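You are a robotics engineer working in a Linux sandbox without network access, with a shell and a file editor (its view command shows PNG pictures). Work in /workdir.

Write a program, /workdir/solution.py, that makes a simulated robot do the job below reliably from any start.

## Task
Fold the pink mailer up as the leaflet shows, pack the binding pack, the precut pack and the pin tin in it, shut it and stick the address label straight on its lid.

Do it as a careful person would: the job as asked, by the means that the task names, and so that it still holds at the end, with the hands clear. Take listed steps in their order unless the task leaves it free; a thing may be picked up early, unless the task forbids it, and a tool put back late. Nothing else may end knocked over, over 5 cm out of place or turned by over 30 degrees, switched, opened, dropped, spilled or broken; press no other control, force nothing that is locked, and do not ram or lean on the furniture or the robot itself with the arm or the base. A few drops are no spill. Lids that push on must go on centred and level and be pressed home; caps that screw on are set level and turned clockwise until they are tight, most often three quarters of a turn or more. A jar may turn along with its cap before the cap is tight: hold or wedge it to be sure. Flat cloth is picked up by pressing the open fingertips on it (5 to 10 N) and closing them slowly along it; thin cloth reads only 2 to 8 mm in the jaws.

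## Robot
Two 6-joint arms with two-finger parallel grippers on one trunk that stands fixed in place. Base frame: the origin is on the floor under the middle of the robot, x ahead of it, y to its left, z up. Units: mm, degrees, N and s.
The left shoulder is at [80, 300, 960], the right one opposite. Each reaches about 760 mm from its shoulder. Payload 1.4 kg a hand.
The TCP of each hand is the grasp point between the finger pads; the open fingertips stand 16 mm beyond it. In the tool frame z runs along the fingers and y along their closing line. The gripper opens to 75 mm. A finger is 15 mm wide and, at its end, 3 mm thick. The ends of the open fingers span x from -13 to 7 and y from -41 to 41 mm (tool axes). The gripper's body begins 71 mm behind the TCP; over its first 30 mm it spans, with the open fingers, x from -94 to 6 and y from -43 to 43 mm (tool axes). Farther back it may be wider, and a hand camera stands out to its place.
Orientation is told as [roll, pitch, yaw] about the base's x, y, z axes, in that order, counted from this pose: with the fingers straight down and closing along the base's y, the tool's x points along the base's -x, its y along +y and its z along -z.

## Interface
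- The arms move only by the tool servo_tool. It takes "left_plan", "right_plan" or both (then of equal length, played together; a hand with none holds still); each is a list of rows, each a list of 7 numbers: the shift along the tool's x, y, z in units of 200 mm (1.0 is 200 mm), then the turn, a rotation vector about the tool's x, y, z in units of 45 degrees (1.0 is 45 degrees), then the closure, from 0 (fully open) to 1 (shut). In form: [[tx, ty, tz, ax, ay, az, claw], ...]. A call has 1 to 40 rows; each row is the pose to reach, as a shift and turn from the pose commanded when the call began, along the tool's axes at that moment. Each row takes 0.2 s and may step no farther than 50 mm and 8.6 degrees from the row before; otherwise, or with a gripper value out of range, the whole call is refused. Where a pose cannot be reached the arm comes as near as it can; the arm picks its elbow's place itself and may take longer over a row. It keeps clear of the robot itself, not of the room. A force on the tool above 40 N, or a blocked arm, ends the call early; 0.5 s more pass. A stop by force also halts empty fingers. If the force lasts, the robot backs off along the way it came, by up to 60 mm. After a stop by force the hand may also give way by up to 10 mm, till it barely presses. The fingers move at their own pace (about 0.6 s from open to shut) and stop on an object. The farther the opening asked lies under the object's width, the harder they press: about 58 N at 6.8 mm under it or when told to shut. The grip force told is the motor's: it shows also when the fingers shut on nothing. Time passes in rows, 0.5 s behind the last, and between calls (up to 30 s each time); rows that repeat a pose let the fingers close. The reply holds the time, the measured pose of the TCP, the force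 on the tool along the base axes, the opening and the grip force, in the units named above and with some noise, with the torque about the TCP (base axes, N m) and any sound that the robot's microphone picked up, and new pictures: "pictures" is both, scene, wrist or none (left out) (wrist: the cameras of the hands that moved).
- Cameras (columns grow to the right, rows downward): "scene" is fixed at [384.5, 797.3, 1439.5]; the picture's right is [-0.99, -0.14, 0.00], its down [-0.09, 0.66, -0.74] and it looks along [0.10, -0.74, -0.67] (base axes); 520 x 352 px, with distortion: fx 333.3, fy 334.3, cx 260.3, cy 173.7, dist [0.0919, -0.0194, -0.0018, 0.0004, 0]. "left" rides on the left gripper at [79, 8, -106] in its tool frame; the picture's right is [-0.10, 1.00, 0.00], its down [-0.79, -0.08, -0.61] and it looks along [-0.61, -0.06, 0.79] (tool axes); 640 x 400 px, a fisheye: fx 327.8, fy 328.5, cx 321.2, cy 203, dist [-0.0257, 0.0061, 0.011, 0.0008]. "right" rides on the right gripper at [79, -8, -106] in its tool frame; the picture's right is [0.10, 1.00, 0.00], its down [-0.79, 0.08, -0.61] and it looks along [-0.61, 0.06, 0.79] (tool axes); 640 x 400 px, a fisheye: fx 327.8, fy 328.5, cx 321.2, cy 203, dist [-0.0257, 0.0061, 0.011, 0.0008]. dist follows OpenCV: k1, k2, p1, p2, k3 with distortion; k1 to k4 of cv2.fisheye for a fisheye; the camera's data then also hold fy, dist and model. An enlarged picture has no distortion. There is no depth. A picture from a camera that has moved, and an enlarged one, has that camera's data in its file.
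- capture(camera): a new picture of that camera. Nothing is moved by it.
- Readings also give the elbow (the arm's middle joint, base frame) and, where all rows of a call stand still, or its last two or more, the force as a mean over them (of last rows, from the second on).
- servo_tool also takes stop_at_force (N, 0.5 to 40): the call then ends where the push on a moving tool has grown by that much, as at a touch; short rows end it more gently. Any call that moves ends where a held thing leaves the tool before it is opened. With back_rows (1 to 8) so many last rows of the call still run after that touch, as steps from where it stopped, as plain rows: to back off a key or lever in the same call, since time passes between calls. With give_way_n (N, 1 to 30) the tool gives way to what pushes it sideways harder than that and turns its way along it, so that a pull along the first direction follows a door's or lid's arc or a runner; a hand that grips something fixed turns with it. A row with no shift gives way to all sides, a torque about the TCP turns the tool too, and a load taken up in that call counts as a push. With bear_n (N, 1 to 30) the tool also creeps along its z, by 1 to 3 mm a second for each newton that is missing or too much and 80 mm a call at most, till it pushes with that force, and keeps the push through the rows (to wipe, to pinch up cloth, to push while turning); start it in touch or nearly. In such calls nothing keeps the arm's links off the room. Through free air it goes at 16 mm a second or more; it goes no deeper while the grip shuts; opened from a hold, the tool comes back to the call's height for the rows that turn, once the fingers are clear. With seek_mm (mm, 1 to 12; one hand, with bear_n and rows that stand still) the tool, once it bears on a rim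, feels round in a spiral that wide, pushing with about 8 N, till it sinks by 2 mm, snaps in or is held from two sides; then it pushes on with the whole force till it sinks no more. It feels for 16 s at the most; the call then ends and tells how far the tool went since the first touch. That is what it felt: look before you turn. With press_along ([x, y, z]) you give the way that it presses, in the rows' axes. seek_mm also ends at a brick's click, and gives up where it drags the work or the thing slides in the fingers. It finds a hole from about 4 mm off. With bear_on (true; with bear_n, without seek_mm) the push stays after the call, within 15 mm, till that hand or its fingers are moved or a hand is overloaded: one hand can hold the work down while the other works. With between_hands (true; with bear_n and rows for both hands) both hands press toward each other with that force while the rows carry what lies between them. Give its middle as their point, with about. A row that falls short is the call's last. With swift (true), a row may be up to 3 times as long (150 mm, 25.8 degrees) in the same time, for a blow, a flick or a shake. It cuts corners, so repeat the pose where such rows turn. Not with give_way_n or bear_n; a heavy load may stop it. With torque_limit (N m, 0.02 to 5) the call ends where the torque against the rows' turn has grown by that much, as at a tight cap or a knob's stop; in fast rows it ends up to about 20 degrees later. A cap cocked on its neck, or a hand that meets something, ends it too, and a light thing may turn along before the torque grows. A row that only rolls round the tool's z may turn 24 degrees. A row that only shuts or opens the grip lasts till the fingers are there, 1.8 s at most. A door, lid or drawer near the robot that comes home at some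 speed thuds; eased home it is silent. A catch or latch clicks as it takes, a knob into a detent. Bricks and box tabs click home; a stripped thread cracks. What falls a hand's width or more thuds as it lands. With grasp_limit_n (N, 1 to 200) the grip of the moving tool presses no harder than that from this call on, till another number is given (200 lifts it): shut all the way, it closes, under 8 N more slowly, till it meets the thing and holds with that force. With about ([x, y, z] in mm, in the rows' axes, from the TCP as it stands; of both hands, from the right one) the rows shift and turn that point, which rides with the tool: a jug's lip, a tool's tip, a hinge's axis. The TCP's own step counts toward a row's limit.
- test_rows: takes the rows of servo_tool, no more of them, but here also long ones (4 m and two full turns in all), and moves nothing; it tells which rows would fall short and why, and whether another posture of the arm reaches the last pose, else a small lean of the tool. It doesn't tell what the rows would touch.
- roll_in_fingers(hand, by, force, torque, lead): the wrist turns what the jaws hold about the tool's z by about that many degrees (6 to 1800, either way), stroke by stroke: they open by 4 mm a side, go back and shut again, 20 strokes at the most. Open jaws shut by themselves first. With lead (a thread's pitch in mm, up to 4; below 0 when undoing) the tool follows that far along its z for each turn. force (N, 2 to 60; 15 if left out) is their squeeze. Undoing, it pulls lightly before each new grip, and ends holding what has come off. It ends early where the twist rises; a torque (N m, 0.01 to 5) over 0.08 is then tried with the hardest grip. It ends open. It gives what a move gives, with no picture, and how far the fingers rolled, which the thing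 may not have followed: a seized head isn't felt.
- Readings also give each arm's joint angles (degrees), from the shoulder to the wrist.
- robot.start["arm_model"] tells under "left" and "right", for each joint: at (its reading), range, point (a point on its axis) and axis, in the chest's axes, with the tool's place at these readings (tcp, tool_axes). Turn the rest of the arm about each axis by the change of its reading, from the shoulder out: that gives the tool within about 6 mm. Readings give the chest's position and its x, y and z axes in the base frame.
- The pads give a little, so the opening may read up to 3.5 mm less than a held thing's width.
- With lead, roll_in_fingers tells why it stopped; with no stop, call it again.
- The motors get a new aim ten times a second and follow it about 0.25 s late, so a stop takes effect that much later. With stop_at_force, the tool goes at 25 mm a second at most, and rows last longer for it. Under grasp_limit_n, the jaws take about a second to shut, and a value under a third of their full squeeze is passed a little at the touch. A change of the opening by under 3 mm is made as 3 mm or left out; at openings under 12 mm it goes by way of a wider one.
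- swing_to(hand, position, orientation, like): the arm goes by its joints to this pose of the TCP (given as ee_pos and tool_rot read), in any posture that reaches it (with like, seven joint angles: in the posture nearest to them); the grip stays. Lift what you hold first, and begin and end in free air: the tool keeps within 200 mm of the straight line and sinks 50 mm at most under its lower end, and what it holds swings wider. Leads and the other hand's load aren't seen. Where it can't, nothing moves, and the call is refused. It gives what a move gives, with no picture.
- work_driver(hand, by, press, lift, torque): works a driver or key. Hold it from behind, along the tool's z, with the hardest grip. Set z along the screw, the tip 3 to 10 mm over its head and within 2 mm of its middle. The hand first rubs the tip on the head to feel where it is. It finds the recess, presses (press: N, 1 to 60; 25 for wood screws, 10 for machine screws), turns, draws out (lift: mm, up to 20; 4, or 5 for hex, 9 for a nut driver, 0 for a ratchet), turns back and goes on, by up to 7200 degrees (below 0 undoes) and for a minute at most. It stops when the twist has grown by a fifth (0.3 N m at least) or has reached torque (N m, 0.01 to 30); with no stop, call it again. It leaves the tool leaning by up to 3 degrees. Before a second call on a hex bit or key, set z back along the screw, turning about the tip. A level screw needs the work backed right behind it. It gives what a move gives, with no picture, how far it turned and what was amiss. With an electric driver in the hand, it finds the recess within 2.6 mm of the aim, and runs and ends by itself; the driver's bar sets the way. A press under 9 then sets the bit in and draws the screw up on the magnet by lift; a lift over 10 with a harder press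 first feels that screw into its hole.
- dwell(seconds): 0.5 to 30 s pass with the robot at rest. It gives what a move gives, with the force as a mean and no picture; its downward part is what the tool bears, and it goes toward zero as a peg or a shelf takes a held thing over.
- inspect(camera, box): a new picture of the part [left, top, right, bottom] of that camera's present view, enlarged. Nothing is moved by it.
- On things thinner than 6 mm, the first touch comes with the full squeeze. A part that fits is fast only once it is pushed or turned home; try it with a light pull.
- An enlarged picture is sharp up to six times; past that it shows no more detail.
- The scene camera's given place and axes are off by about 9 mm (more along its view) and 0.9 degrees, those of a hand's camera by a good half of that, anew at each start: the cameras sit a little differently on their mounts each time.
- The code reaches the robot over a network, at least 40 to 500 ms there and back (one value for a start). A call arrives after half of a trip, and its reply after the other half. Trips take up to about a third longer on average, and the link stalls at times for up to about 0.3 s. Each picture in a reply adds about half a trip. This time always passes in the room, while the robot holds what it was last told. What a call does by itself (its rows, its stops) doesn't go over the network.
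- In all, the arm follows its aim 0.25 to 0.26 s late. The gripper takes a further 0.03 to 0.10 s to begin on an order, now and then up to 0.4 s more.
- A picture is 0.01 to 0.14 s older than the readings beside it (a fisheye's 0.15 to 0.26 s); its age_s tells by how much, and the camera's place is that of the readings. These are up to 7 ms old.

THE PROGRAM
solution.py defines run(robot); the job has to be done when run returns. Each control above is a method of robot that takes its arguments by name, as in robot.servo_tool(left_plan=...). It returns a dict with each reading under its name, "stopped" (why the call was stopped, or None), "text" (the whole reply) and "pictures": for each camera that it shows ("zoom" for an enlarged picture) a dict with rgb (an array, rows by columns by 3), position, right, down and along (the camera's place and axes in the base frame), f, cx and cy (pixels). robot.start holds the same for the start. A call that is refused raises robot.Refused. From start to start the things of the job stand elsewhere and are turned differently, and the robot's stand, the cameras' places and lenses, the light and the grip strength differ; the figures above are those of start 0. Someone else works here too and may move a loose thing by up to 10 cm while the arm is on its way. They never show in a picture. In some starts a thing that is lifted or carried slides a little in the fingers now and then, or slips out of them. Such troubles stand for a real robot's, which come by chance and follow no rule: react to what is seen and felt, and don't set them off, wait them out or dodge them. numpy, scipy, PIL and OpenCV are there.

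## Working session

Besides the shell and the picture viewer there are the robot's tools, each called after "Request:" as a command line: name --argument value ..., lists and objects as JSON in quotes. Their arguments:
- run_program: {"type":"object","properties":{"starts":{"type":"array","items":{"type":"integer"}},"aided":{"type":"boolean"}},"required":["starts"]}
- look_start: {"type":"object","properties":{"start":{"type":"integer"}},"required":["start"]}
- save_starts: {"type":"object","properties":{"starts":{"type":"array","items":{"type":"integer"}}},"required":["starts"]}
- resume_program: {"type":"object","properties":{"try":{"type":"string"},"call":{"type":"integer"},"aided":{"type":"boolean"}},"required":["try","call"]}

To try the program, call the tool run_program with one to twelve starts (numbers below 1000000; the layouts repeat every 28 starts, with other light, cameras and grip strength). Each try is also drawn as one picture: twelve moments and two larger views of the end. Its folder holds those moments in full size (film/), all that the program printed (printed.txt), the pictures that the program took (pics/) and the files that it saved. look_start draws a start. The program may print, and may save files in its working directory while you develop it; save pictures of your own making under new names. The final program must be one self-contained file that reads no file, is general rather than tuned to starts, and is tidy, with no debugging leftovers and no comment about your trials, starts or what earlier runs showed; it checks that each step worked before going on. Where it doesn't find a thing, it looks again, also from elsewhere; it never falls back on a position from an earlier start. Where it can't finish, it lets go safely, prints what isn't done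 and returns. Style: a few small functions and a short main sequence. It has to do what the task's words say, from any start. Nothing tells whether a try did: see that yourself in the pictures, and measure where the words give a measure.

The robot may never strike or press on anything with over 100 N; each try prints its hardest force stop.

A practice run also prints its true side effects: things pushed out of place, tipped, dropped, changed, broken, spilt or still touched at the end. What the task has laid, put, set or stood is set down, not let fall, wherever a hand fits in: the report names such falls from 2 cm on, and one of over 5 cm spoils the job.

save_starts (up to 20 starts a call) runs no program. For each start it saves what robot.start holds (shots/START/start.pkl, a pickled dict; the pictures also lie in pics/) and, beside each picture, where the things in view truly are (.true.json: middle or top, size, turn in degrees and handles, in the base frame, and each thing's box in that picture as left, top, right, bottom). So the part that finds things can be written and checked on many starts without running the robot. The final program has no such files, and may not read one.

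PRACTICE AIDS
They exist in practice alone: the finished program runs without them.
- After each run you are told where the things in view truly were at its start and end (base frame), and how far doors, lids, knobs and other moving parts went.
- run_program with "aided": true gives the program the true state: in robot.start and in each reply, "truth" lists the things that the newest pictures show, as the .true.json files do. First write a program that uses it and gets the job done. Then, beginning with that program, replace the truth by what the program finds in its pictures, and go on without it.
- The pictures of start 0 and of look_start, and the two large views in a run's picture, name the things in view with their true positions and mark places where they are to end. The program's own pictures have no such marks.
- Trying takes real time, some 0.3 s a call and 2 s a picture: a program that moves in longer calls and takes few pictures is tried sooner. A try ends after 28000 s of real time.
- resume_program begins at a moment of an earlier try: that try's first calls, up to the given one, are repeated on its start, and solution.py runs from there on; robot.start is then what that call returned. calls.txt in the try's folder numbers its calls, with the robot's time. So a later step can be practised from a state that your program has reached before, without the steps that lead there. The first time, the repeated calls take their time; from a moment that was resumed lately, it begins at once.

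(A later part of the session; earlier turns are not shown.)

```bash
cd /workdir && ls exp tools src runs | head -120
```

```text
exp:
cal.py
e1.py
e10.py
e11.py
e12.py
e13.py
e14.py
e15.py
e16.py
e17.py
e2.py
e3.py
e4.py
e5.py
e6.py
e7.py
e8.py
e9.py
steps.py

runs:
003_start0
004_start0
005_start3
006_start19
006_start3
007_start19
008_start19
009_start19
010_start19
011_start19
012_start19
013_start19
014_start19
015_start19
016_start19
017_start19
018_start19
019_start19
020_start19
021_start19
022_start19
023_start19
024_start19
025_start19
026_start19
027_start19

src:
blank.py
cam.py
dev2.py
dev3.py
dev4.py
dev_geo.py
dev_motion.py
kin.py

tools:
calib1.py
calib2.py
calib3.py
common.py
design.py
dry.py
fit0.py
lp.py
mk.sh
mkcal.py
montage.py
o.sh
plot.py
prof.py
selfcol.py
selfcol2.py
stiff.py
tops.py
x.sh
```

```bash
cd /workdir && cat exp/steps.py exp/e15.py src/dev3.py src/dev4.py
```

```text
EDGE = 305
SPOTS = [(s * u, v) for s in (1, -1) for u, v in ((124, 0), (115, 86), (115, -86), (110, 185), (50, -90), (50, 180), (60, 0))]

def between(M0, M1, t, centre=(0, 0, 0)):
    turn = rotvec(M1[:3, :3] @ M0[:3, :3].T)[2]
    c0, c1 = apply(M0, centre), apply(M1, centre)
    return pose(c0 + (c1 - c0) * t, rot(UP, turn * t) @ M0[:3, :3]) @ pose(-np.array(centre, float))

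def slide_step(g, M1, force=6, mu=0.5, tilt=20, n=11, roll=0):
    Ms = [between(box.M, M1, t, (0, 55, 0)) for t in np.linspace(0, 1, n)]
    R = {h: lean(-50 * SIDE[h], tilt, roll * SIDE[h]) for h in SIDE}
    tracks = [[apply(M, (*s, 2)) for M in Ms] for s in SPOTS]
    good = {h: [t for t in tracks if min(p[0] for p in t) > EDGE + 35 and min(ik(h, at(p, R[h]))[1] for p in (t[0], t[-1])) > 6] for h in SIDE}
    a, b = max(((a, b) for a in good['left'] for b in good['right']), key=lambda ab: min(p[1] - q[1] for p, q in zip(*ab)))
    Ts = {h: [at(p, R[h]) for p in t] for h, t in (('left', a), ('right', b))}
    say('  spots', apply(inv(box.M), a[0]), apply(inv(box.M), b[0]))
    for h in SIDE: g.ttravel(h, lifted(Ts[h][0], 60), claw=1)
    way(g, {h: [(lifted(Ts[h][0], 15), 0)] for h in SIDE}, step=20)
    way(g, {h: [(Ts[h][0], 0), (load(h, Ts[h][0], (0, 0, -force)), 0)] for h in SIDE}, step=10, hold=1)
    way(g, {h: [(load(h, b, unit(b[:3, 3] - a[:3, 3]) * mu * force + (0, 0, -force)), 0) for a, b in zip(Ts[h], Ts[h][1:])] for h in SIDE}, step=20, hold=1)
    way(g, {h: [(load(h, Ts[h][-1], (0, 0, -force)), 0), (Ts[h][-1], 0), (lifted(Ts[h][-1], 15), 0), (lifted(Ts[h][-1], 70), 0)] for h in SIDE}, step=20)
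    box.M = M1

def plough(g, h, C, a0, a1, R, r=42, force=lambda a: 0.5 + a / 100, behind=4, **kw):
    Rf = R if callable(R) else lambda a: R
    return go(g, h, *[load(h, at(C.arc(a, r, behind), Rf(a)), force(a) * C.dir(a + 90)) for a in np.linspace(a0, a1, int(abs(a1 - a0) / 8) + 2)], **kw)

def slide_to(g, goal, tol=22):
    for _ in range(10):
        c = vec(0, 55, 0)
        miss = max(np.linalg.norm(apply(goal, p) - box.W(*p)) for p in ((-100, -100, 0), (100, 100, 0)))
        if miss < tol: return
        slide_step(g, between(box.M, goal, 1.0 if DRY else min(1.2 + 10 / miss, 160 / miss), c), tilt=25); observe(g, f'slid {miss:.0f}')

def front_wall(g):
    H = at(box.W(50, 38, 3), lean(box.yaw + 175, 40, 0))
    press(g, 'right', H); observe(g, 'held')
    h = 'left'; C = Crease(box.M, 'front', -45); L = 61.3
    def W(p, tilt, gap, F=(0, 0, 0)):
        R = lean(C.az, tilt, -90); e = low_point(R, gap)
        return load(h, at(p, R, e), vec(*F), e), gap
    g.ttravel(h, W(C.p(L + 5, 70), 10, 75)[0], claw=0)
    go(g, h, W(C.p(L + 5, -9), 10, 75), step=12, hold=1); say('   local', apply(inv(box.M), g.tip(h, (1, 37.5, 18))), apply(inv(box.M), g.tip(h, (1, -37.5, 18)))); g.look('', None, h)
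    def arc(a):
        tilt, gap = np.interp(a, (0, 60), (10, 18)), np.interp(a, (20, 90), (75, 30))
        e = C.arc(a, L) + 8 * lean(C.az, tilt)[:, 2] if a < 72 else C.arc(a, L - 8)
        return W(e, tilt, gap, -np.interp(a, (0, 60, 100), (3.5, 3, 1.5)) * C.dir(a) + (0.3 + a / 120) * C.dir(a + 90))
    go(g, h, W(C.p(L, -9), 10, 75, -3 * C.x), step=8, hold=1); g.look('', None, h)
    for a0, a1 in ((0, 40), (40, 80), (80, 110), (110, 140)):
        go(g, h, *[arc(a) for a in range(a0, a1 + 1, 5)], hold=1); observe(g, f'a={a1}', front=a1); g.look('', None, h); gaps(g, h)
    g.call('dwell', seconds=30); g.call('dwell', seconds=30); observe(g, 'dwelt')
    go(g, h, *[W(C.arc(a, L - 12), 18, 30) for a in range(140, 69, -10)], W(C.arc(75, 110), 18, 30))
    unpress(g, 'right', H, 100); observe(g, 'free', front=85)

def take_front(g, h, u, slant, flip):
    T = hold_pose(box.F('front'), (u, -92), (np.sin(np.radians(slant)), np.cos(np.radians(slant))), flip)
    g.ttravel(h, backed(T, 60), claw=0.6)
    go(g, h, T, step=15, hold=1); go(g, h, (T, 0), hold=4); g.rep(h, 'grip'); gaps(g, h)
    return inv(box.M) @ T

def carry(g, h, G, M1, **kw):
    go(g, h, *[between(box.M, M1, t) @ G for t in np.linspace(0.1, 1, 10)], hold=2, **kw)
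    box.M = M1
def main(g):
    slide_to(g, MM(EDGE + 100, 50, -90), 15)
    front_wall(g)
    if box.angles['front'] < 60: raise Abort()
    g.ttravel('left', at((380, 330, 900), lean(-90, 20, 60)))
    G = take_front(g, 'right', 40, -15, -1)
    carry(g, 'right', G, MM(420, 20, -50)); observe(g, 'carried')
    roll = about(vec(140, 0, 0), (0, 1, 0), 15)
    go(g, 'right', box.M @ roll @ G, step=10, hold=2); M = box.M; observe(g, 'rolled'); g.look('', None, 'left')

class Abort(Exception): pass

def way(g, paths, step=30.0, turn=7.0, hold=0, **kw):
    """paths: hand -> list of (true pose, gap mm or None); equal lengths."""
    hands = list(paths)
    prev = {h: (g.cmd[h], g.claw[h]) for h in hands}
    seq = {h: [] for h in hands}
    for k in range(len(paths[hands[0]])):
        goal = {h: (g.rd(h, paths[h][k][0]), prev[h][1] if paths[h][k][1] is None else 1 - paths[h][k][1] / 75) for h in hands}
        n = 1
        for h in hands:
            D = inv(prev[h][0]) @ goal[h][0]
            n = max(n, int(np.ceil(max(np.linalg.norm(D[:3, 3]) / step, np.linalg.norm(rotvec(D[:3, :3])) / turn))))
        for h in hands:
            D = inv(prev[h][0]) @ goal[h][0]
            rv = np.radians(rotvec(D[:3, :3]))
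            seq[h] += [(prev[h][0] @ pose(D[:3, 3] * i / n, Rotation.from_rotvec(rv * i / n).as_matrix()), prev[h][1] + (goal[h][1] - prev[h][1]) * i / n) for i in range(1, n + 1)]
        prev = goal
    for h in hands:
        seq[h] += [seq[h][-1]] * hold
    for a in range(0, len(seq[hands[0]]), 40):
        plans = {}
        for h in hands:
            plans[h + '_plan'] = [[float(v) for v in (*(inv(g.cmd[h]) @ T)[:3, 3] / 200, *rotvec((inv(g.cmd[h]) @ T)[:3, :3]) / 45, np.clip(c, 0, 1))] for T, c in seq[h][a:a + 40]]
            g.cmd[h], g.claw[h] = seq[h][a:a + 40][-1]
        r = g.call('servo_tool', **plans, **kw)
        short = [k + ': ' + str(r[k]) for k in r if 'out of reach' in k or 'short' in k]
        if r['stopped'] or short:
            say('  STOPPED', r['stopped'], short); raise Abort()
            for h in hands:
                g.cmd[h] = g.read(h)
            break
    return r

def go(g, h, *items, **kw):
    return way(g, {h: [i if isinstance(i, tuple) else (i, None) for i in items]}, **kw)

def lifted(T, dz):
    return pose(T[:3, 3] + (0, 0, dz), T[:3, :3])

def backed(T, d):
    return T @ pose((0, 0, -d))

def press(g, h, T, force=15, gap=0):
    g.ttravel(h, lifted(T, 70), claw=1 - gap / 75)
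    go(g, h, lifted(T, 15), step=20)
    go(g, h, T, load(h, T, (0, 0, -force)), step=10, hold=1)

def unpress(g, h, T, up=70):
    go(g, h, T, lifted(T, 15), lifted(T, up), step=20)

def slide(g, h, M0, M1, spot, yaw0, force=8, tilt=0):
    turn = (rotvec(M1[:3, :3] @ M0[:3, :3].T)[2] + 180) % 360 - 180
    p0, p1 = apply(M0, (*spot, 2)), apply(M1, (*spot, 2))
    Ts = [at(p0 + (p1 - p0) * t, lean(yaw0 + turn * t, tilt)) for t in np.linspace(0, 1, 21)]
    press(g, h, Ts[0], force, 75)
    drag = unit(p1 - p0 + 1e-6) * 0.45 * force
    go(g, h, *[load(h, T, drag + (0, 0, -force)) for T in Ts], load(h, Ts[-1], (0, 0, -force)), step=15, hold=1)
    g.rep(h, 'slid')
    unpress(g, h, Ts[-1])

class Crease:
    """x: outward along the flat flap, y: towards the side it folds to."""
    def __init__(self, M, name, along=0, angles={}):
        parent, point, w, _ = PANELS[name]
        F = M @ panel_poses(angles)[parent]
        p = vec(*point, 1) + along * vec(abs(w[1]), abs(w[0]), 0)
        self.o, self.x, self.y = apply(F, p), F[:3, :3] @ vec(*w, 0), F[:3, 2]
        self.az = np.degrees(np.arctan2(-self.x[1], -self.x[0]))
    def dir(self, a):
        return self.x * np.cos(np.radians(a)) + self.y * np.sin(np.radians(a))
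    def p(self, x, y):
        return self.o + self.x * x + self.y * y
    def arc(self, a, r, behind=0):
        return self.o + self.dir(a) * r - self.dir(a + 90) * behind

def flick(g, h, C, L, roll, top=55, gap=30):
    R = lean(C.az, 7, roll); e = low_point(R, gap)
    A = lambda p: at(p, R, e)
    arc = lambda a, N, f: load(h, A(C.arc(a, L, 1)), -N * C.dir(a) + f * C.dir(a + 90), e)
    g.ttravel(h, A(C.p(L + 8, 70)), claw=1 - gap / 75)
    go(g, h, A(C.p(L + 8, 14)), step=20)
    go(g, h, load(h, A(C.p(L + 8, -1)), (0, 0, -1.5), e), step=8)
    go(g, h, arc(0, 7, -1.5), step=8, hold=1); g.rep(h, 'pushed', e)
    go(g, h, *[arc(a, 6, 1) for a in range(0, top + 1, 5)]); g.rep(h, 'up', e); g.look('flick', None, h)
    go(g, h, A(C.arc(top - 12, L + 20)), A(C.p(L + 25, L * 0.7)), step=12, hold=1); g.look('off', None, h)

def slide2(g, M0, M1, spots, force=6, mu=0.5, tilt=20):
    turn = (rotvec(M1[:3, :3] @ M0[:3, :3].T)[2] + 180) % 360 - 180
    mid = vec(*np.mean(list(spots.values()), 0), 0)
    c0, c1 = apply(M0, mid), apply(M1, mid)
    Ms = [pose(c0 + (c1 - c0) * t, rot(UP, turn * t) @ M0[:3, :3]) @ pose(-mid) for t in np.linspace(0, 1, 21)]
    R = {h: lean(-50 * SIDE[h], tilt) for h in SIDE}
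    Ts = {h: [at(apply(M, (*spots[h], 2)), R[h]) for M in Ms] for h in SIDE}
    for h in SIDE: g.ttravel(h, lifted(Ts[h][0], 60), claw=1)
    way(g, {h: [(lifted(Ts[h][0], 15), 0)] for h in SIDE}, step=20)
    way(g, {h: [(Ts[h][0], 0), (load(h, Ts[h][0], (0, 0, -force)), 0)] for h in SIDE}, step=10, hold=1)
    g.look('pressed', None, 'left')
    way(g, {h: [(load(h, b, unit(b[:3, 3] - a[:3, 3]) * mu * force + (0, 0, -force)), 0) for a, b in zip(Ts[h], Ts[h][1:])] for h in SIDE}, step=20, hold=1)
    for h in SIDE: g.rep(h, 'slid'); say('   wanted', apply(Ts[h][-1], TIP))
    way(g, {h: [(load(h, Ts[h][-1], (0, 0, -force)), 0), (Ts[h][-1], 0), (lifted(Ts[h][-1], 15), 0), (lifted(Ts[h][-1], 70), 0)] for h in SIDE}, step=20)

def run(robot):
    g = Rig2(robot, START)
    if RESUME: resume(g, *RESUME)
    try:
        main(g)
    except Abort:
        say('ABORT')
    finally:
        g.save()

START, RESUME, B = 19, None, [160, 100, 400, 340]

# ---- believed state + dry run ----
class Box:
    M = None
    angles = {}
    def W(self, *p): return apply(self.M, p)
    def D(self, *p): return self.M[:3, :3] @ vec(*p)
    @property
    def yaw(self): return np.degrees(np.arctan2(self.M[1, 0], self.M[0, 0]))
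    def F(self, name, **over): return self.M @ panel_poses({**self.angles, **over})[name]
box = Box()
NAMES = {'front wall': 'front', 'back wall': 'back', 'tuck flap': 'tuck', 'lid': 'lid'}
for s_ in ('left', 'right'):
    NAMES.update({s_ + ' outer wall': s_ + ' outer', s_ + ' wall top': s_ + ' top', s_ + ' inner wall': s_ + ' inner', s_ + ' front ear': s_ + ' front ear', s_ + ' back ear': s_ + ' back ear', s_ + ' lid wing': s_ + ' wing'})
DRY = False

def MM(x, y, yaw): return pose((x, y, 740), rot(UP, yaw))

def sync(g):
    box.M = g.M(); box.angles = {NAMES[k]: t['now'] for k, t in g.parts.items() if k in NAMES}

def observe(g, tag='', cam='scene', **expect):
    if DRY:
        box.angles = {**box.angles, **{k.replace('_', ' '): v for k, v in expect.items()}}
        return
    r = g.call('inspect', camera='scene', box=B) if cam == 'scene' else g.call('capture', camera=cam)
    sync(g)
    m = g.parts['pink mailer']
    seen = {NAMES.get(t['name'][12:]) for t in r.get('truth') or []}
    short = lambda k: ''.join(w[0] for w in k.split()) if ' ' in k else k
    say(f'[{g.n}] {tag}', [int(c) for c in m['centre']], int(m['yaw']), 'tilt', m['tilt'], ' '.join(f'{short(k)}{"" if k in seen else "?"}={v:.0f}' for k, v in box.angles.items() if abs(v) > 1.5))

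def hold_pose(F, point, into, flip=1):
    """Tool pose with the jaws about a panel (frame F, flat coordinates), tip at point, pointing along into."""
    return at(apply(F, (*point, 1)), F[:3, :3] @ axes(vec(*into, 0), y=vec(0, 0, flip)))

def about(p, axis, deg):
    R = rot(axis, deg)
    return pose(p - R @ p, R)

def gaps(g, h, tag='', **over):
    if DRY: say('   gaps', tag, h, card_gaps(h, g.true(h, g.cmd[h]), 75 * (1 - g.claw[h]), box.M, {**box.angles, **{k.replace('_', ' '): v for k, v in over.items()}}))

class Fake:
    def __init__(self, start): self.start = start; self.g = None
    def reply(self):
        r = dict(self.start, stopped=None, pictures={}, truth=[])
        for h in SIDE:
            r[h + '_ee_pos'] = self.g.cmd[h][:3, 3]; r[h + '_tool_rot'] = R_to_rpy(self.g.cmd[h][:3, :3])
        return r
    def servo_tool(self, **kw):
        Ts = {}
        n = max(len(kw.get(h + '_plan', [])) for h in SIDE)
        for h in SIDE:
            rows = [pose(vec(*r[:3]) * 200, Rotation.from_rotvec(np.radians(vec(*r[3:6]) * 45)).as_matrix()) for r in kw.get(h + '_plan', [])]
            Ts[h] = [self.g.cmd[h] @ inv(rows[-1]) @ D for D in rows] if rows else [self.g.cmd[h]] * n
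        s = ''
        for h in SIDE:
            if h + '_plan' in kw:
                q, m = min((ik(h, T) for T in Ts[h]), key=lambda e: e[1]); st = min(stand_gap(h, T) for T in Ts[h])
                if m < 7: s += f' {h} ik {m:.0f} q={np.round(q)}'
                if st < 20: s += f' {h} stand {st:.0f}'
        ag = min(arm_gap(a, b) for a, b in zip(Ts['left'], Ts['right']))
        if ag < 20: s += f' arms {ag:.0f}'
        if s: say(f'   !! [{self.g.n}] line {[f.lineno for f in __import__("traceback").extract_stack() if f.filename == "EXP"]}' + s)
        return self.reply()
    def __getattr__(self, name): return lambda **kw: self.reply()

def run(robot):
    g = Rig2(robot, START)
    if isinstance(robot, Fake): robot.g = g
    if RESUME: resume(g, *RESUME)
    if 'pink mailer' in g.parts: sync(g)
    try:
        main(g)
    except Abort:
        say('ABORT')
    finally:
        if not DRY: g.save()
```

```bash
cd /workdir && cat exp/e16.py; echo ------; cat exp/e17.py; echo -----; cat src/kin.py src/cam.py src/blank.py src/dev_motion.py src/dev2.py src/dev_geo.py; cat tools/x.sh tools/o.sh
```

```text
def main(g):
    s = 1
    for kw in (dict(tilt=10), dict(tilt=35), dict(n=31), dict(n=4), dict(mu=0.8), dict(mu=0.2), dict(roll=70, tilt=35), dict(roll=70, tilt=50)):
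        y0 = box.yaw; c = box.W(0, 55, 0)
        slide_step(g, about(c, UP, 25 * s) @ box.M, **kw); observe(g, str(kw)); say('   ratio', (box.yaw - y0) / 25 / s, box.W(0, 55, 0) - c); s = -s
    for d in ((30, 0, 0), (0, -60, 0), (-30, 0, 0), (0, 60, 0)):
        c = box.W(0, 55, 0); slide_step(g, pose(d) @ box.M); observe(g, str(d)); say('   moved', box.W(0, 55, 0) - c)
------
RESUME = (26, 23)
def main(g):
    h = 'right'; L = 61.3
    C = Crease(box.M, 'front', 25)
    R = lean(C.az, 7, 90); e = low_point(R, 30)
    A = lambda p: at(p, R, e)
    arc = lambda a, N, f: load(h, A(C.arc(a, L, 1)), -N * C.dir(a) + f * C.dir(a + 90), e)
    Z = [200, 130, 440, 280]
    g.look('', Z, h)
    for a, N, f in ((0, 7, -1.5), (0, 7, 0), (0, 7, 0.7), (3, 7, 0.7), (6, 7, 0.7), (10, 7, 0.7), (15, 7, 0.7)):
        go(g, h, arc(a, N, f), step=5, hold=3); g.rep(h, str((a, N, f)), e); say('   local', apply(inv(box.M), g.tip(h, e))); g.look('', Z, h)
-----
import numpy as np
import cv2
from scipy.spatial.transform import Rotation

DOWN = np.diag([-1.0, 1.0, -1.0])
SIDE = {'left': 1.0, 'right': -1.0}
Q_LOW = np.array([-148.0, -88, 2, -88, 2, -118])
Q_HIGH = np.array([173.0, 118, 175, 88, 178, 118])


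def vec(*a):
    return np.array(a, float)


def unit(v):
    return np.asarray(v, float) / np.linalg.norm(v)


def rot(axis, deg):
    return Rotation.from_rotvec(unit(axis) * np.radians(deg)).as_matrix()


def pose(p=(0, 0, 0), R=np.eye(3)):
    T = np.eye(4)
    T[:3, :3], T[:3, 3] = R, p
    return T


def inv(T):
    return pose(-T[:3, :3].T @ T[:3, 3], T[:3, :3].T)


def apply(T, p):
    return np.asarray(p, float) @ T[:3, :3].T + T[:3, 3]


def rpy_to_R(rpy):
    return Rotation.from_euler('xyz', rpy, degrees=True).as_matrix() @ DOWN


def R_to_rpy(R):
    return Rotation.from_matrix(R @ DOWN).as_euler('xyz', degrees=True)


def rotvec(R):
    return np.degrees(Rotation.from_matrix(R).as_rotvec())


def joint_frames(hand, q):
    """Points on and directions of the six joint axes, and the tool's pose, at joint angles q."""
    s = SIDE[hand]
    pts = [(60, 300 * s, 919), (80, 300 * s, 960), (80, 300 * s, 1224), (20, 300 * s, 1469), (20, 300 * s, 1543), (20, 300 * s, 1543)]
    axes = [(0, 0, -s), (0, 1, 0), (0, 1, 0), (0, 1, 0), (-s, 0, 0), (0, 1 if s > 0 else 1, 0)]
    T, P, A = np.eye(4), [], []
    for p, a, d in zip(pts, axes, q):
        P.append(apply(T, p))
        A.append(T[:3, :3] @ a)
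        R = rot(a, d)
        T = T @ pose(p - R @ p, R)
    tool = pose((64, 133.7 * s, 1543), np.array([[1, 0, 0], [0, 0, -s], [0, s, 0]]))
    return np.array(P), np.array(A), T @ tool


def ik(hand, T):
    """Joint angles for a tool pose, and the margin to the nearest limit (degrees; below 0: out of reach)."""
    s = SIDE[hand]
    R = T[:3, :3]
    w = apply(T, (-44, 0, -166.3)) - (60, 300 * s, 960)
    az = np.arctan2(w[1], w[0])
    out, across = vec(np.cos(az), np.sin(az), 0), vec(-np.sin(az), np.cos(az), 0)
    z = R[:, 2]
    pitch = np.arctan2(z @ out, z[2])
    q5 = np.degrees(np.arccos(np.clip(-s * (z @ across), -1, 1)))
    r = np.hypot(w[0], w[1]) - 20 - 74 * np.sin(pitch)
    h = w[2] - 74 * np.cos(pitch)
    d, a, b, bend = np.hypot(r, h), 264.0, 252.2, np.arctan2(60, 245)
    c = (d * d - a * a - b * b) / (2 * a * b)
    e = np.arccos(np.clip(c, -1, 1))
    q2 = np.arctan2(r, h) - np.arctan2(b * np.sin(e), a + b * np.cos(e))
    q4 = (np.degrees(pitch - q2 - e - bend) + 180) % 360 - 180
    x0 = np.cos(pitch) * out - np.sin(pitch) * vec(0, 0, 1)
    q6 = -s * np.degrees(np.arctan2(np.cross(x0, R[:, 0]) @ z, x0 @ R[:, 0]))
    q = vec(-s * np.degrees(az), np.degrees(q2), np.degrees(e + bend), q4, q5, q6)
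    stretch = (a + b - 6 - d) / 2
    return q, min((q - Q_LOW).min(), (Q_HIGH - q).min(), stretch)


class View:
    """A picture with its lens; T is the camera's pose in the base frame."""

    def __init__(self, pic):
        self.rgb = pic['rgb']
        self.f = vec(pic['f'], pic.get('fy', pic['f']))
        self.c = vec(pic['cx'], pic['cy'])
        self.model = pic.get('model')
        self.dist = np.asarray(pic.get('dist', np.zeros(5)), float)
        u, _, vt = np.linalg.svd(np.column_stack([pic['right'], pic['down'], pic['along']]))
        self.T = pose(pic['position'], u @ vt)

    def pixels(self, p):
        """Pixels of points given in the camera's frame."""
        p = np.asarray(p, float)
        k = self.dist
        if self.model == 'fisheye':
            r = np.maximum(np.hypot(p[..., 0], p[..., 1]), 1e-9)
            t = np.arctan2(r, p[..., 2])
            t2 = np.minimum(t * t, 1.8)
            xy = p[..., :2] * (t * (1 + t2 * (k[0] + t2 * (k[1] + t2 * (k[2] + t2 * k[3])))) / r)[..., None]
        else:
            x, y = p[..., 0] / np.maximum(p[..., 2], 1), p[..., 1] / np.maximum(p[..., 2], 1)
            r2 = np.minimum(x * x + y * y, 2)
            g = 1 + r2 * (k[0] + r2 * (k[1] + r2 * k[4]))
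            xy = np.stack([x * g + 2 * k[2] * x * y + k[3] * (r2 + 2 * x * x), y * g + k[2] * (r2 + 2 * y * y) + 2 * k[3] * x * y], -1)
        return xy * self.f + self.c

    def project(self, p):
        return self.pixels(apply(inv(self.T), p))

    def directions(self, uv):
        """Unit rays in the camera's frame."""
        want = (np.asarray(uv, float) - self.c) / self.f
        xy = want.copy()
        for _ in range(8):
            xy = xy + want - (self.pixels(self._ray(xy) * 1e3) - self.c) / self.f
        return self._ray(xy)

    def _ray(self, xy):
        r = np.maximum(np.linalg.norm(xy, axis=-1, keepdims=True), 1e-9)
        t = r if self.model == 'fisheye' else np.arctan(r)
        return np.concatenate([xy / r * np.sin(t), np.cos(t)], -1)

    def on_plane(self, uv, z):
        d = self.directions(uv) @ self.T[:3, :3].T
        return self.T[:3, 3] + d * ((z - self.T[2, 3]) / d[..., 2])[..., None]

    def sample(self, image, uv):
        uv = np.asarray(uv, np.float32)
        return cv2.remap(image, uv[..., 0], uv[..., 1], cv2.INTER_LINEAR)


def mirrored(half):
    return half + [(-u, v) for u, v in half[::-1] if u]


def build_panels():
    """name -> (parent, point on the crease, way the panel lies from it, outline), all as the blank lies flat."""
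    panels = {
        'base': (None, (0, 0), (0, 1), mirrored([(93.3, -58.5), (93.3, 58.5)])),
        'front': ('base', (0, -58.5), (0, -1), mirrored([(0, -109.3), (7, -112.5), (10.2, -119.7), (90.6, -119.7), (91, -58.5)])),
        'back': ('base', (0, 58.5), (0, 1), mirrored([(91, 58.5), (90.6, 119.7)])),
        'lid': ('back', (0, 120.5), (0, 1), mirrored([(86, 120.5), (85, 235.1)])),
        'tuck': ('lid', (0, 235.1), (0, 1), mirrored([(81, 235.1), (80.5, 273.6), (75.6, 283.6), (64.9, 291.2)])),
    }
    ear = [(91, 60.5), (139, 59.8), (144.8, 64.2), (144.7, 102.5), (120.3, 116.2), (91, 118.4)]
    for hand, s in (('left', -1), ('right', 1)):
        for name, parent, u, outline in (
                ('outer', 'base', 93.3, [(93.3, -59.2), (155.4, -59.2), (155.4, 59.2), (93.3, 59.2)]),
                ('top', hand + ' outer', 155.4, [(155.4, -56.3), (160.1, -56.3), (160.1, 56.3), (155.4, 56.3)]),
                ('inner', hand + ' top', 160.1, [(160.1, -56.1), (220, -53.2), (220, 53.2), (160.1, 56.1)]),
                ('front ear', 'front', 91, [(u, -v) for u, v in ear]),
                ('back ear', 'back', 91, ear),
                ('wing', 'lid', 85, [(85, 121.5), (102.2, 127.3), (116.2, 138.5), (130.9, 157.3), (138.7, 172.6), (138.4, 211.2), (85, 230)])):
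            panels[hand + ' ' + name] = (parent, (s * u, 0), (s, 0), [(s * u, v) for u, v in outline])
    return panels


PANELS = build_panels()


def panel_poses(angles):
    """Where each panel's flat points go (mailer frame) when the creases stand at these angles."""
    poses = {}
    for name, (parent, point, way, _) in PANELS.items():
        R, p = rot((way[1], -way[0], 0), angles.get(name, 0)), vec(*point, 1)
        poses[name] = poses.get(parent, np.eye(4)) @ pose(p - R @ p, R)
    return poses
import pickle, json

class Rig:
    def __init__(self, robot):
        self.robot = robot
        self.last = robot.start
        self.cmd = {h: self.read(h) for h in SIDE}
        self.claw = {h: float(np.clip(1 - robot.start[h + '_finger_gap'] / 75, 0, 1)) for h in SIDE}
        for h in SIDE:
            if self.claw[h] > 0.93: self.claw[h] = 1.0
            if self.claw[h] < 0.03: self.claw[h] = 0.0
        self.log = []
        self.n = 0

    def call(self, name, **kw):
        self.n += 1
        r = getattr(self.robot, name)(**kw)
        if 'left_ee_pos' in r:
            self.last = r
        self.log.append((self.n, name, kw, r, {h: self.cmd[h].copy() for h in SIDE}))
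        return r

    def save(self):
        pickle.dump(self.log, open('log.pkl', 'wb'))

    def read(self, h):
        return pose(self.last[h + '_ee_pos'], rpy_to_R(self.last[h + '_tool_rot']))

    def swing(self, h, T):
        self.cmd[h] = T.copy()
        return self.call('swing_to', hand=h, position=list(map(float, T[:3, 3])), orientation=list(map(float, R_to_rpy(T[:3, :3]))))

    def move(self, paths, step=30.0, turn=7.0, hold=0, claw=None, **kw):
        """paths: hand -> list of poses (equal length)."""
        claw = claw or {}
        self.claw.update(claw)
        hands = list(paths)
        prev = {h: self.cmd[h] for h in hands}
        seq = {h: [] for h in hands}
        for k in range(len(paths[hands[0]])):
            n = 1
            for h in hands:
                D = inv(prev[h]) @ paths[h][k]
                n = max(n, int(np.ceil(max(np.linalg.norm(D[:3, 3]) / step, np.linalg.norm(rotvec(D[:3, :3])) / turn))))
            for h in hands:
                D = inv(prev[h]) @ paths[h][k]
                rv = np.radians(rotvec(D[:3, :3]))
                for i in range(1, n + 1):
                    seq[h].append(prev[h] @ pose(D[:3, 3] * i / n, Rotation.from_rotvec(rv * i / n).as_matrix()))
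                prev[h] = paths[h][k]
        for h in hands:
            seq[h] += [seq[h][-1]] * hold
        for a in range(0, len(seq[hands[0]]), 40):
            plans = {}
            for h in hands:
                rows = []
                for T in seq[h][a:a + 40]:
                    D = inv(self.cmd[h]) @ T
                    rows.append([float(v) for v in (*D[:3, 3] / 200, *rotvec(D[:3, :3]) / 45, self.claw[h])])
                plans[h + '_plan'] = rows
                self.cmd[h] = seq[h][a:a + 40][-1]
            r = self.call('servo_tool', **plans, **kw)
            short = [k + ': ' + str(r[k]) for k in r if 'out of reach' in k or 'short' in k]
            if short:
                print('  short:', short)
            if r['stopped'] or short:
                print('  stopped:', r['stopped'])
                for h in hands:
                    self.cmd[h] = self.read(h)
                break
        return r

    def go(self, h, *Ts, claw=None, **kw):
        return self.move({h: list(Ts)}, claw=None if claw is None else {h: claw}, **kw)

    def travel(self, h, *Ts, **kw):
        q0 = ik(h, self.cmd[h])[0]
        path = []
        for T in Ts:
            q1, m = ik(h, T)
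            if m < 0: print('  UNREACHABLE', h, np.round(q1), m)
            n = max(1, int(np.ceil(np.abs(q1 - q0).max() / 3.5)))
            path += [joint_frames(h, q0 + (q1 - q0) * i / n)[2] for i in range(1, n)] + [T]
            q0 = q1
        return self.go(h, *path, step=45, turn=8.4, **kw)

    def show(self, h, tag=''):
        D = self.read(h)
        print(f'[{self.n}] {tag} {h} t={self.last["time_s"]} pos', np.round(D[:3, 3], 1), 'read-cmd', np.round(D[:3, 3] - self.cmd[h][:3, 3], 1),
              np.round(rotvec(D[:3, :3] @ self.cmd[h][:3, :3].T), 1), 'F', self.last[h + '_wrist_force'], 'gap', self.last[h + '_finger_gap'])


def P(x, y, z, roll=0, pitch=0, yaw=0):
    return pose((x, y, z), rpy_to_R([roll, pitch, yaw]))

exec(open('/workdir/exp/cal.py').read())
Q0 = vec(35, 35, 90, 45, 90, 0)
TIP = vec(1, 0, 18)
UP = vec(0, 0, 1)
np.set_printoptions(precision=1, suppress=True, linewidth=200)
LOGF = open('out.txt', 'w')
def say(*a):
    print(*a, file=LOGF, flush=True)

def axes(z, x=None, y=None):
    z = unit(z)
    if x is None:
        x = np.cross(y, z)
    x = unit(x - (np.asarray(x, float) @ z) * z)
    return np.column_stack([x, np.cross(z, x), z])

def lean(az, tilt, roll=0):
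    """Fingers lean by tilt towards azimuth az; roll 0: camera under/behind, 180: camera on top."""
    return rot(UP, az) @ rot((0, 1, 0), -tilt) @ rot(UP, roll) @ DOWN

def at(p, R, point=TIP):
    return pose(np.asarray(p, float) - R @ point, R)

class Rig2(Rig):
    def __init__(self, robot, start):
        Rig.__init__(self, robot)
        self.cal = {h: np.array(CALS[start, h]) for h in SIDE}
        self.parts = {}
        self.note(robot.start)
    def note(self, r):
        for t in r.get('truth') or []:
            self.parts[t['name'].replace('pink mailer ', '')] = t
    def call(self, name, **kw):
        r = Rig.call(self, name, **kw)
        self.note(r)
        return r
    def dq(self, h, q):
        x = self.cal[h]
        return x[:6] + x[12:18] * np.radians(q - Q0)
    def rd(self, h, T):
        q, m = ik(h, T)
        if m < -6: say('  UNREACH', h, q, m); raise Abort()
        return joint_frames(h, q - self.dq(h, q - self.dq(h, q)))[2]
    def true(self, h, T=None):
        q = ik(h, self.read(h) if T is None else T)[0]
        return joint_frames(h, q + self.dq(h, q))[2]
    def tgo(self, h, *Ts, **kw):
        return self.go(h, *[self.rd(h, T) for T in Ts], **kw)
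    def ttravel(self, h, *Ts, **kw):
        return self.travel(h, *[self.rd(h, T) for T in Ts], **kw)
    def tip(self, h, point=TIP):
        return apply(self.true(h), point)
    def rep(self, h, tag='', point=TIP):
        say(f'[{self.n}] {tag} {h} tip', self.tip(h, point), 'aim', apply(self.true(h, self.cmd[h]), point), 'F', self.last[h + '_wrist_force'], 'gap', self.last[h + '_finger_gap'],
            [k + ':' + str(self.last[k]) for k in self.last if 'sound' in k or 'hear' in k])
    def angles(self, r, tag=''):
        T = r.get('truth') or []
        m = [(t['centre'], t['yaw'], t['tilt']) for t in T if t['name'] == 'pink mailer']
        say(f'[{self.n}] {tag}', m, {t['name'][12:]: t['now'] for t in T if 'now' in t and abs(t['now']) > 0})
    def look(self, tag='', box=None, cam='scene'):
        r = self.call('inspect', camera=cam, box=box) if box else self.call('capture', camera=cam)
        self.angles(r, tag)
        return r
    def M(self):
        m = self.parts['pink mailer']
        return pose((m['centre'][0], m['centre'][1], 740), rot(UP, m['yaw']))

STIFF = vec(80, 80, 80, 15, 10, 10)

def load(h, T, force, point=TIP):
    """The pose to aim at so that the soft arm, with the tool at T, pushes with this force at this point of the tool."""
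    q = ik(h, T)[0]
    P_, A_, _ = joint_frames(h, q)
    torque = (A_ * np.cross((apply(T, point) - P_) / 1000, force)).sum(1)
    return joint_frames(h, q + np.degrees(torque / STIFF))[2]

def low_point(R, gap):
    e = vec(1, gap / 2, 18)
    return e * (1, -1, 1) if (R @ e)[2] > (R @ (e * (1, -1, 1)))[2] else e

def resume(g, run, n):
    import glob
    L = pickle.load(open(glob.glob(f'/workdir/runs/{run:03d}_*')[0] + '/log.pkl', 'rb'))
    L = [e for e in L if e[0] <= n]
    for e in L:
        g.note(e[3])
        for h in SIDE:
            if h + '_plan' in e[2] and e[1] == 'servo_tool': g.claw[h] = e[2][h + '_plan'][-1][6]
    g.cmd = {h: L[-1][4][h].copy() for h in SIDE}
    g.log = [(e[0], e[1], e[2], {k: v for k, v in e[3].items() if k != 'pictures'}, e[4]) for e in L]
    g.n = n

SPH_LINK = np.array([0]*9 + [0, 1, 1, 1, 1, 1, 3, 3, 3])
SPH = np.array([[0, 0, 8, 9], [-20, 0, -30, 18], [-10, 30, -70, 15], [-10, -30, -70, 15], [-85, 32, -68, 14], [-85, -32, -68, 14], [-44, 0, -110, 29], [82, 0, -120, 22], [35, 0, -112, 12],
                [-44, 0, -163, 33], [35, 0, 0, 28], [70, 0, 0, 32], [70, 0, -25, 32], [0, 14, -70, 36], [0, -14, -70, 36], [0, 0, -50, 30], [0, 0, -110, 30], [0, 0, -180, 32]], float)

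def link_frames(h, T):
    P_, A_, _ = joint_frames(h, ik(h, T)[0]); A_[4] *= SIDE[h]
    e = unit(P_[4] - P_[3]); L4 = pose(P_[4], np.column_stack([A_[4], np.cross(e, A_[4]), e]))
    f = unit(P_[3] - P_[2]); L3 = pose(P_[3], np.column_stack([np.cross(A_[3], f), A_[3], f]))
    return np.array([T, L4, L4, L3])

def spheres(h, T):
    F = link_frames(h, T)[SPH_LINK]
    return np.einsum('kij,kj->ki', F[:, :3, :3], SPH[:, :3]) + F[:, :3, 3]

def arm_gap(TL, TR):
    a, b = spheres('left', TL), spheres('right', TR)
    return (np.linalg.norm(a[:, None] - b[None], axis=-1) - SPH[:, 3][:, None] - SPH[:, 3][None]).min()

def stand_gap(h, T):
    a = spheres(h, T)
    return (np.hypot(np.maximum(a[:, 0] - 160, 0), np.maximum(a[:, 2] - 875, 0)) - SPH[:, 3]).min()

def hand_cloud(gap):
    """(points, is_finger_end) in the tool frame."""
    pts = []
    for z in np.arange(18, -59, -4.0):
        d = 18 - z
        lo = np.interp(d, [0, 6, 53, 66], [-5, -12, -55, -94]); th = np.interp(d, [0, 20, 44, 66], [3, 6.5, 14, 22])
        for x in np.linspace(lo, 7, max(3, int((7 - lo) / 7))):
            for s in (1, -1):
                pts += [(x, s * gap / 2, z), (x, s * min(gap / 2 + th, 46), z)]
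    pts += [(x, y, z) for x in np.linspace(-96, 6, 12) for y in np.linspace(-43, 43, 9) for z in (-58, -82)]
    pts += [(-44 + 29 * np.cos(a), 29 * np.sin(a), z) for a in np.arange(0, 6.28, .5) for z in range(-90, -150, -15)]
    pts += [(79 + x, y, -115 + z) for x in (-18, 0, 18) for y in (-25, 0, 25) for z in (-20, 0, 18)] + [(x, y, -112) for x in (0, 20, 40, 60) for y in (-10, 10)]
    pts = np.array(pts, float)
    return pts, pts[:, 2] > -12

def poly_dist(p, poly):
    poly = np.array(poly, float); a, b = poly, np.roll(poly, -1, 0); e = b - a
    t = np.clip(((p[:, None, :2] - a) * e).sum(-1) / (e * e).sum(-1), 0, 1)
    d = np.linalg.norm(p[:, None, :2] - a - t[..., None] * e, axis=-1).min(1)
    cr = ((a[:, 1] > p[:, None, 1]) != (b[:, 1] > p[:, None, 1])) & (p[:, None, 0] < a[:, 0] + (p[:, None, 1] - a[:, 1]) * e[:, 0] / np.where(e[:, 1] == 0, 1e-9, e[:, 1]))
    d[cr.sum(1) % 2 == 1] = 0
    return np.hypot(d, p[:, 2] - 1)

def card_gaps(h, T, gap, M, angles, within=15):
    """panel -> (gap of the finger ends, gap of the rest)"""
    pts, end = hand_cloud(gap); w = apply(T, pts); s = spheres(h, T)[9:]
    out = {}
    for n, Tp in panel_poses(angles).items():
        Ti = inv(M @ Tp)
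        d = poly_dist(apply(Ti, w), PANELS[n][3]) - 1
        rest = min(d[~end].min(), (poly_dist(apply(Ti, s), PANELS[n][3]) - SPH[9:, 3]).min())
        if min(rest, d[end].min()) < within: out[n] = (int(d[end].min()), int(rest))
    out['table'] = (int(w[end, 2].min() - 740), int(min(w[~end, 2].min(), (s[:, 2] - SPH[9:, 3]).min()) - 740))
    if min(out['table']) >= within: del out['table']
    return out
#!/bin/bash
# build solution.py from the dev parts + experiment(s), and dry-run it
cd /workdir; tools/mk.sh src/kin.py src/cam.py src/blank.py src/dev_geo.py src/dev_motion.py src/dev2.py src/dev3.py src/dev4.py "$@"
mkdir -p /tmp/dry; cd /tmp/dry; python3 /workdir/tools/dry.py "$@"
#!/bin/bash
# show out.txt of the last run and build the montage
cd /workdir; R=$(ls -dt runs/* | head -1); cat $R/out.txt; rm -f view/a.png; python3 tools/lp.py $R "$@"
```

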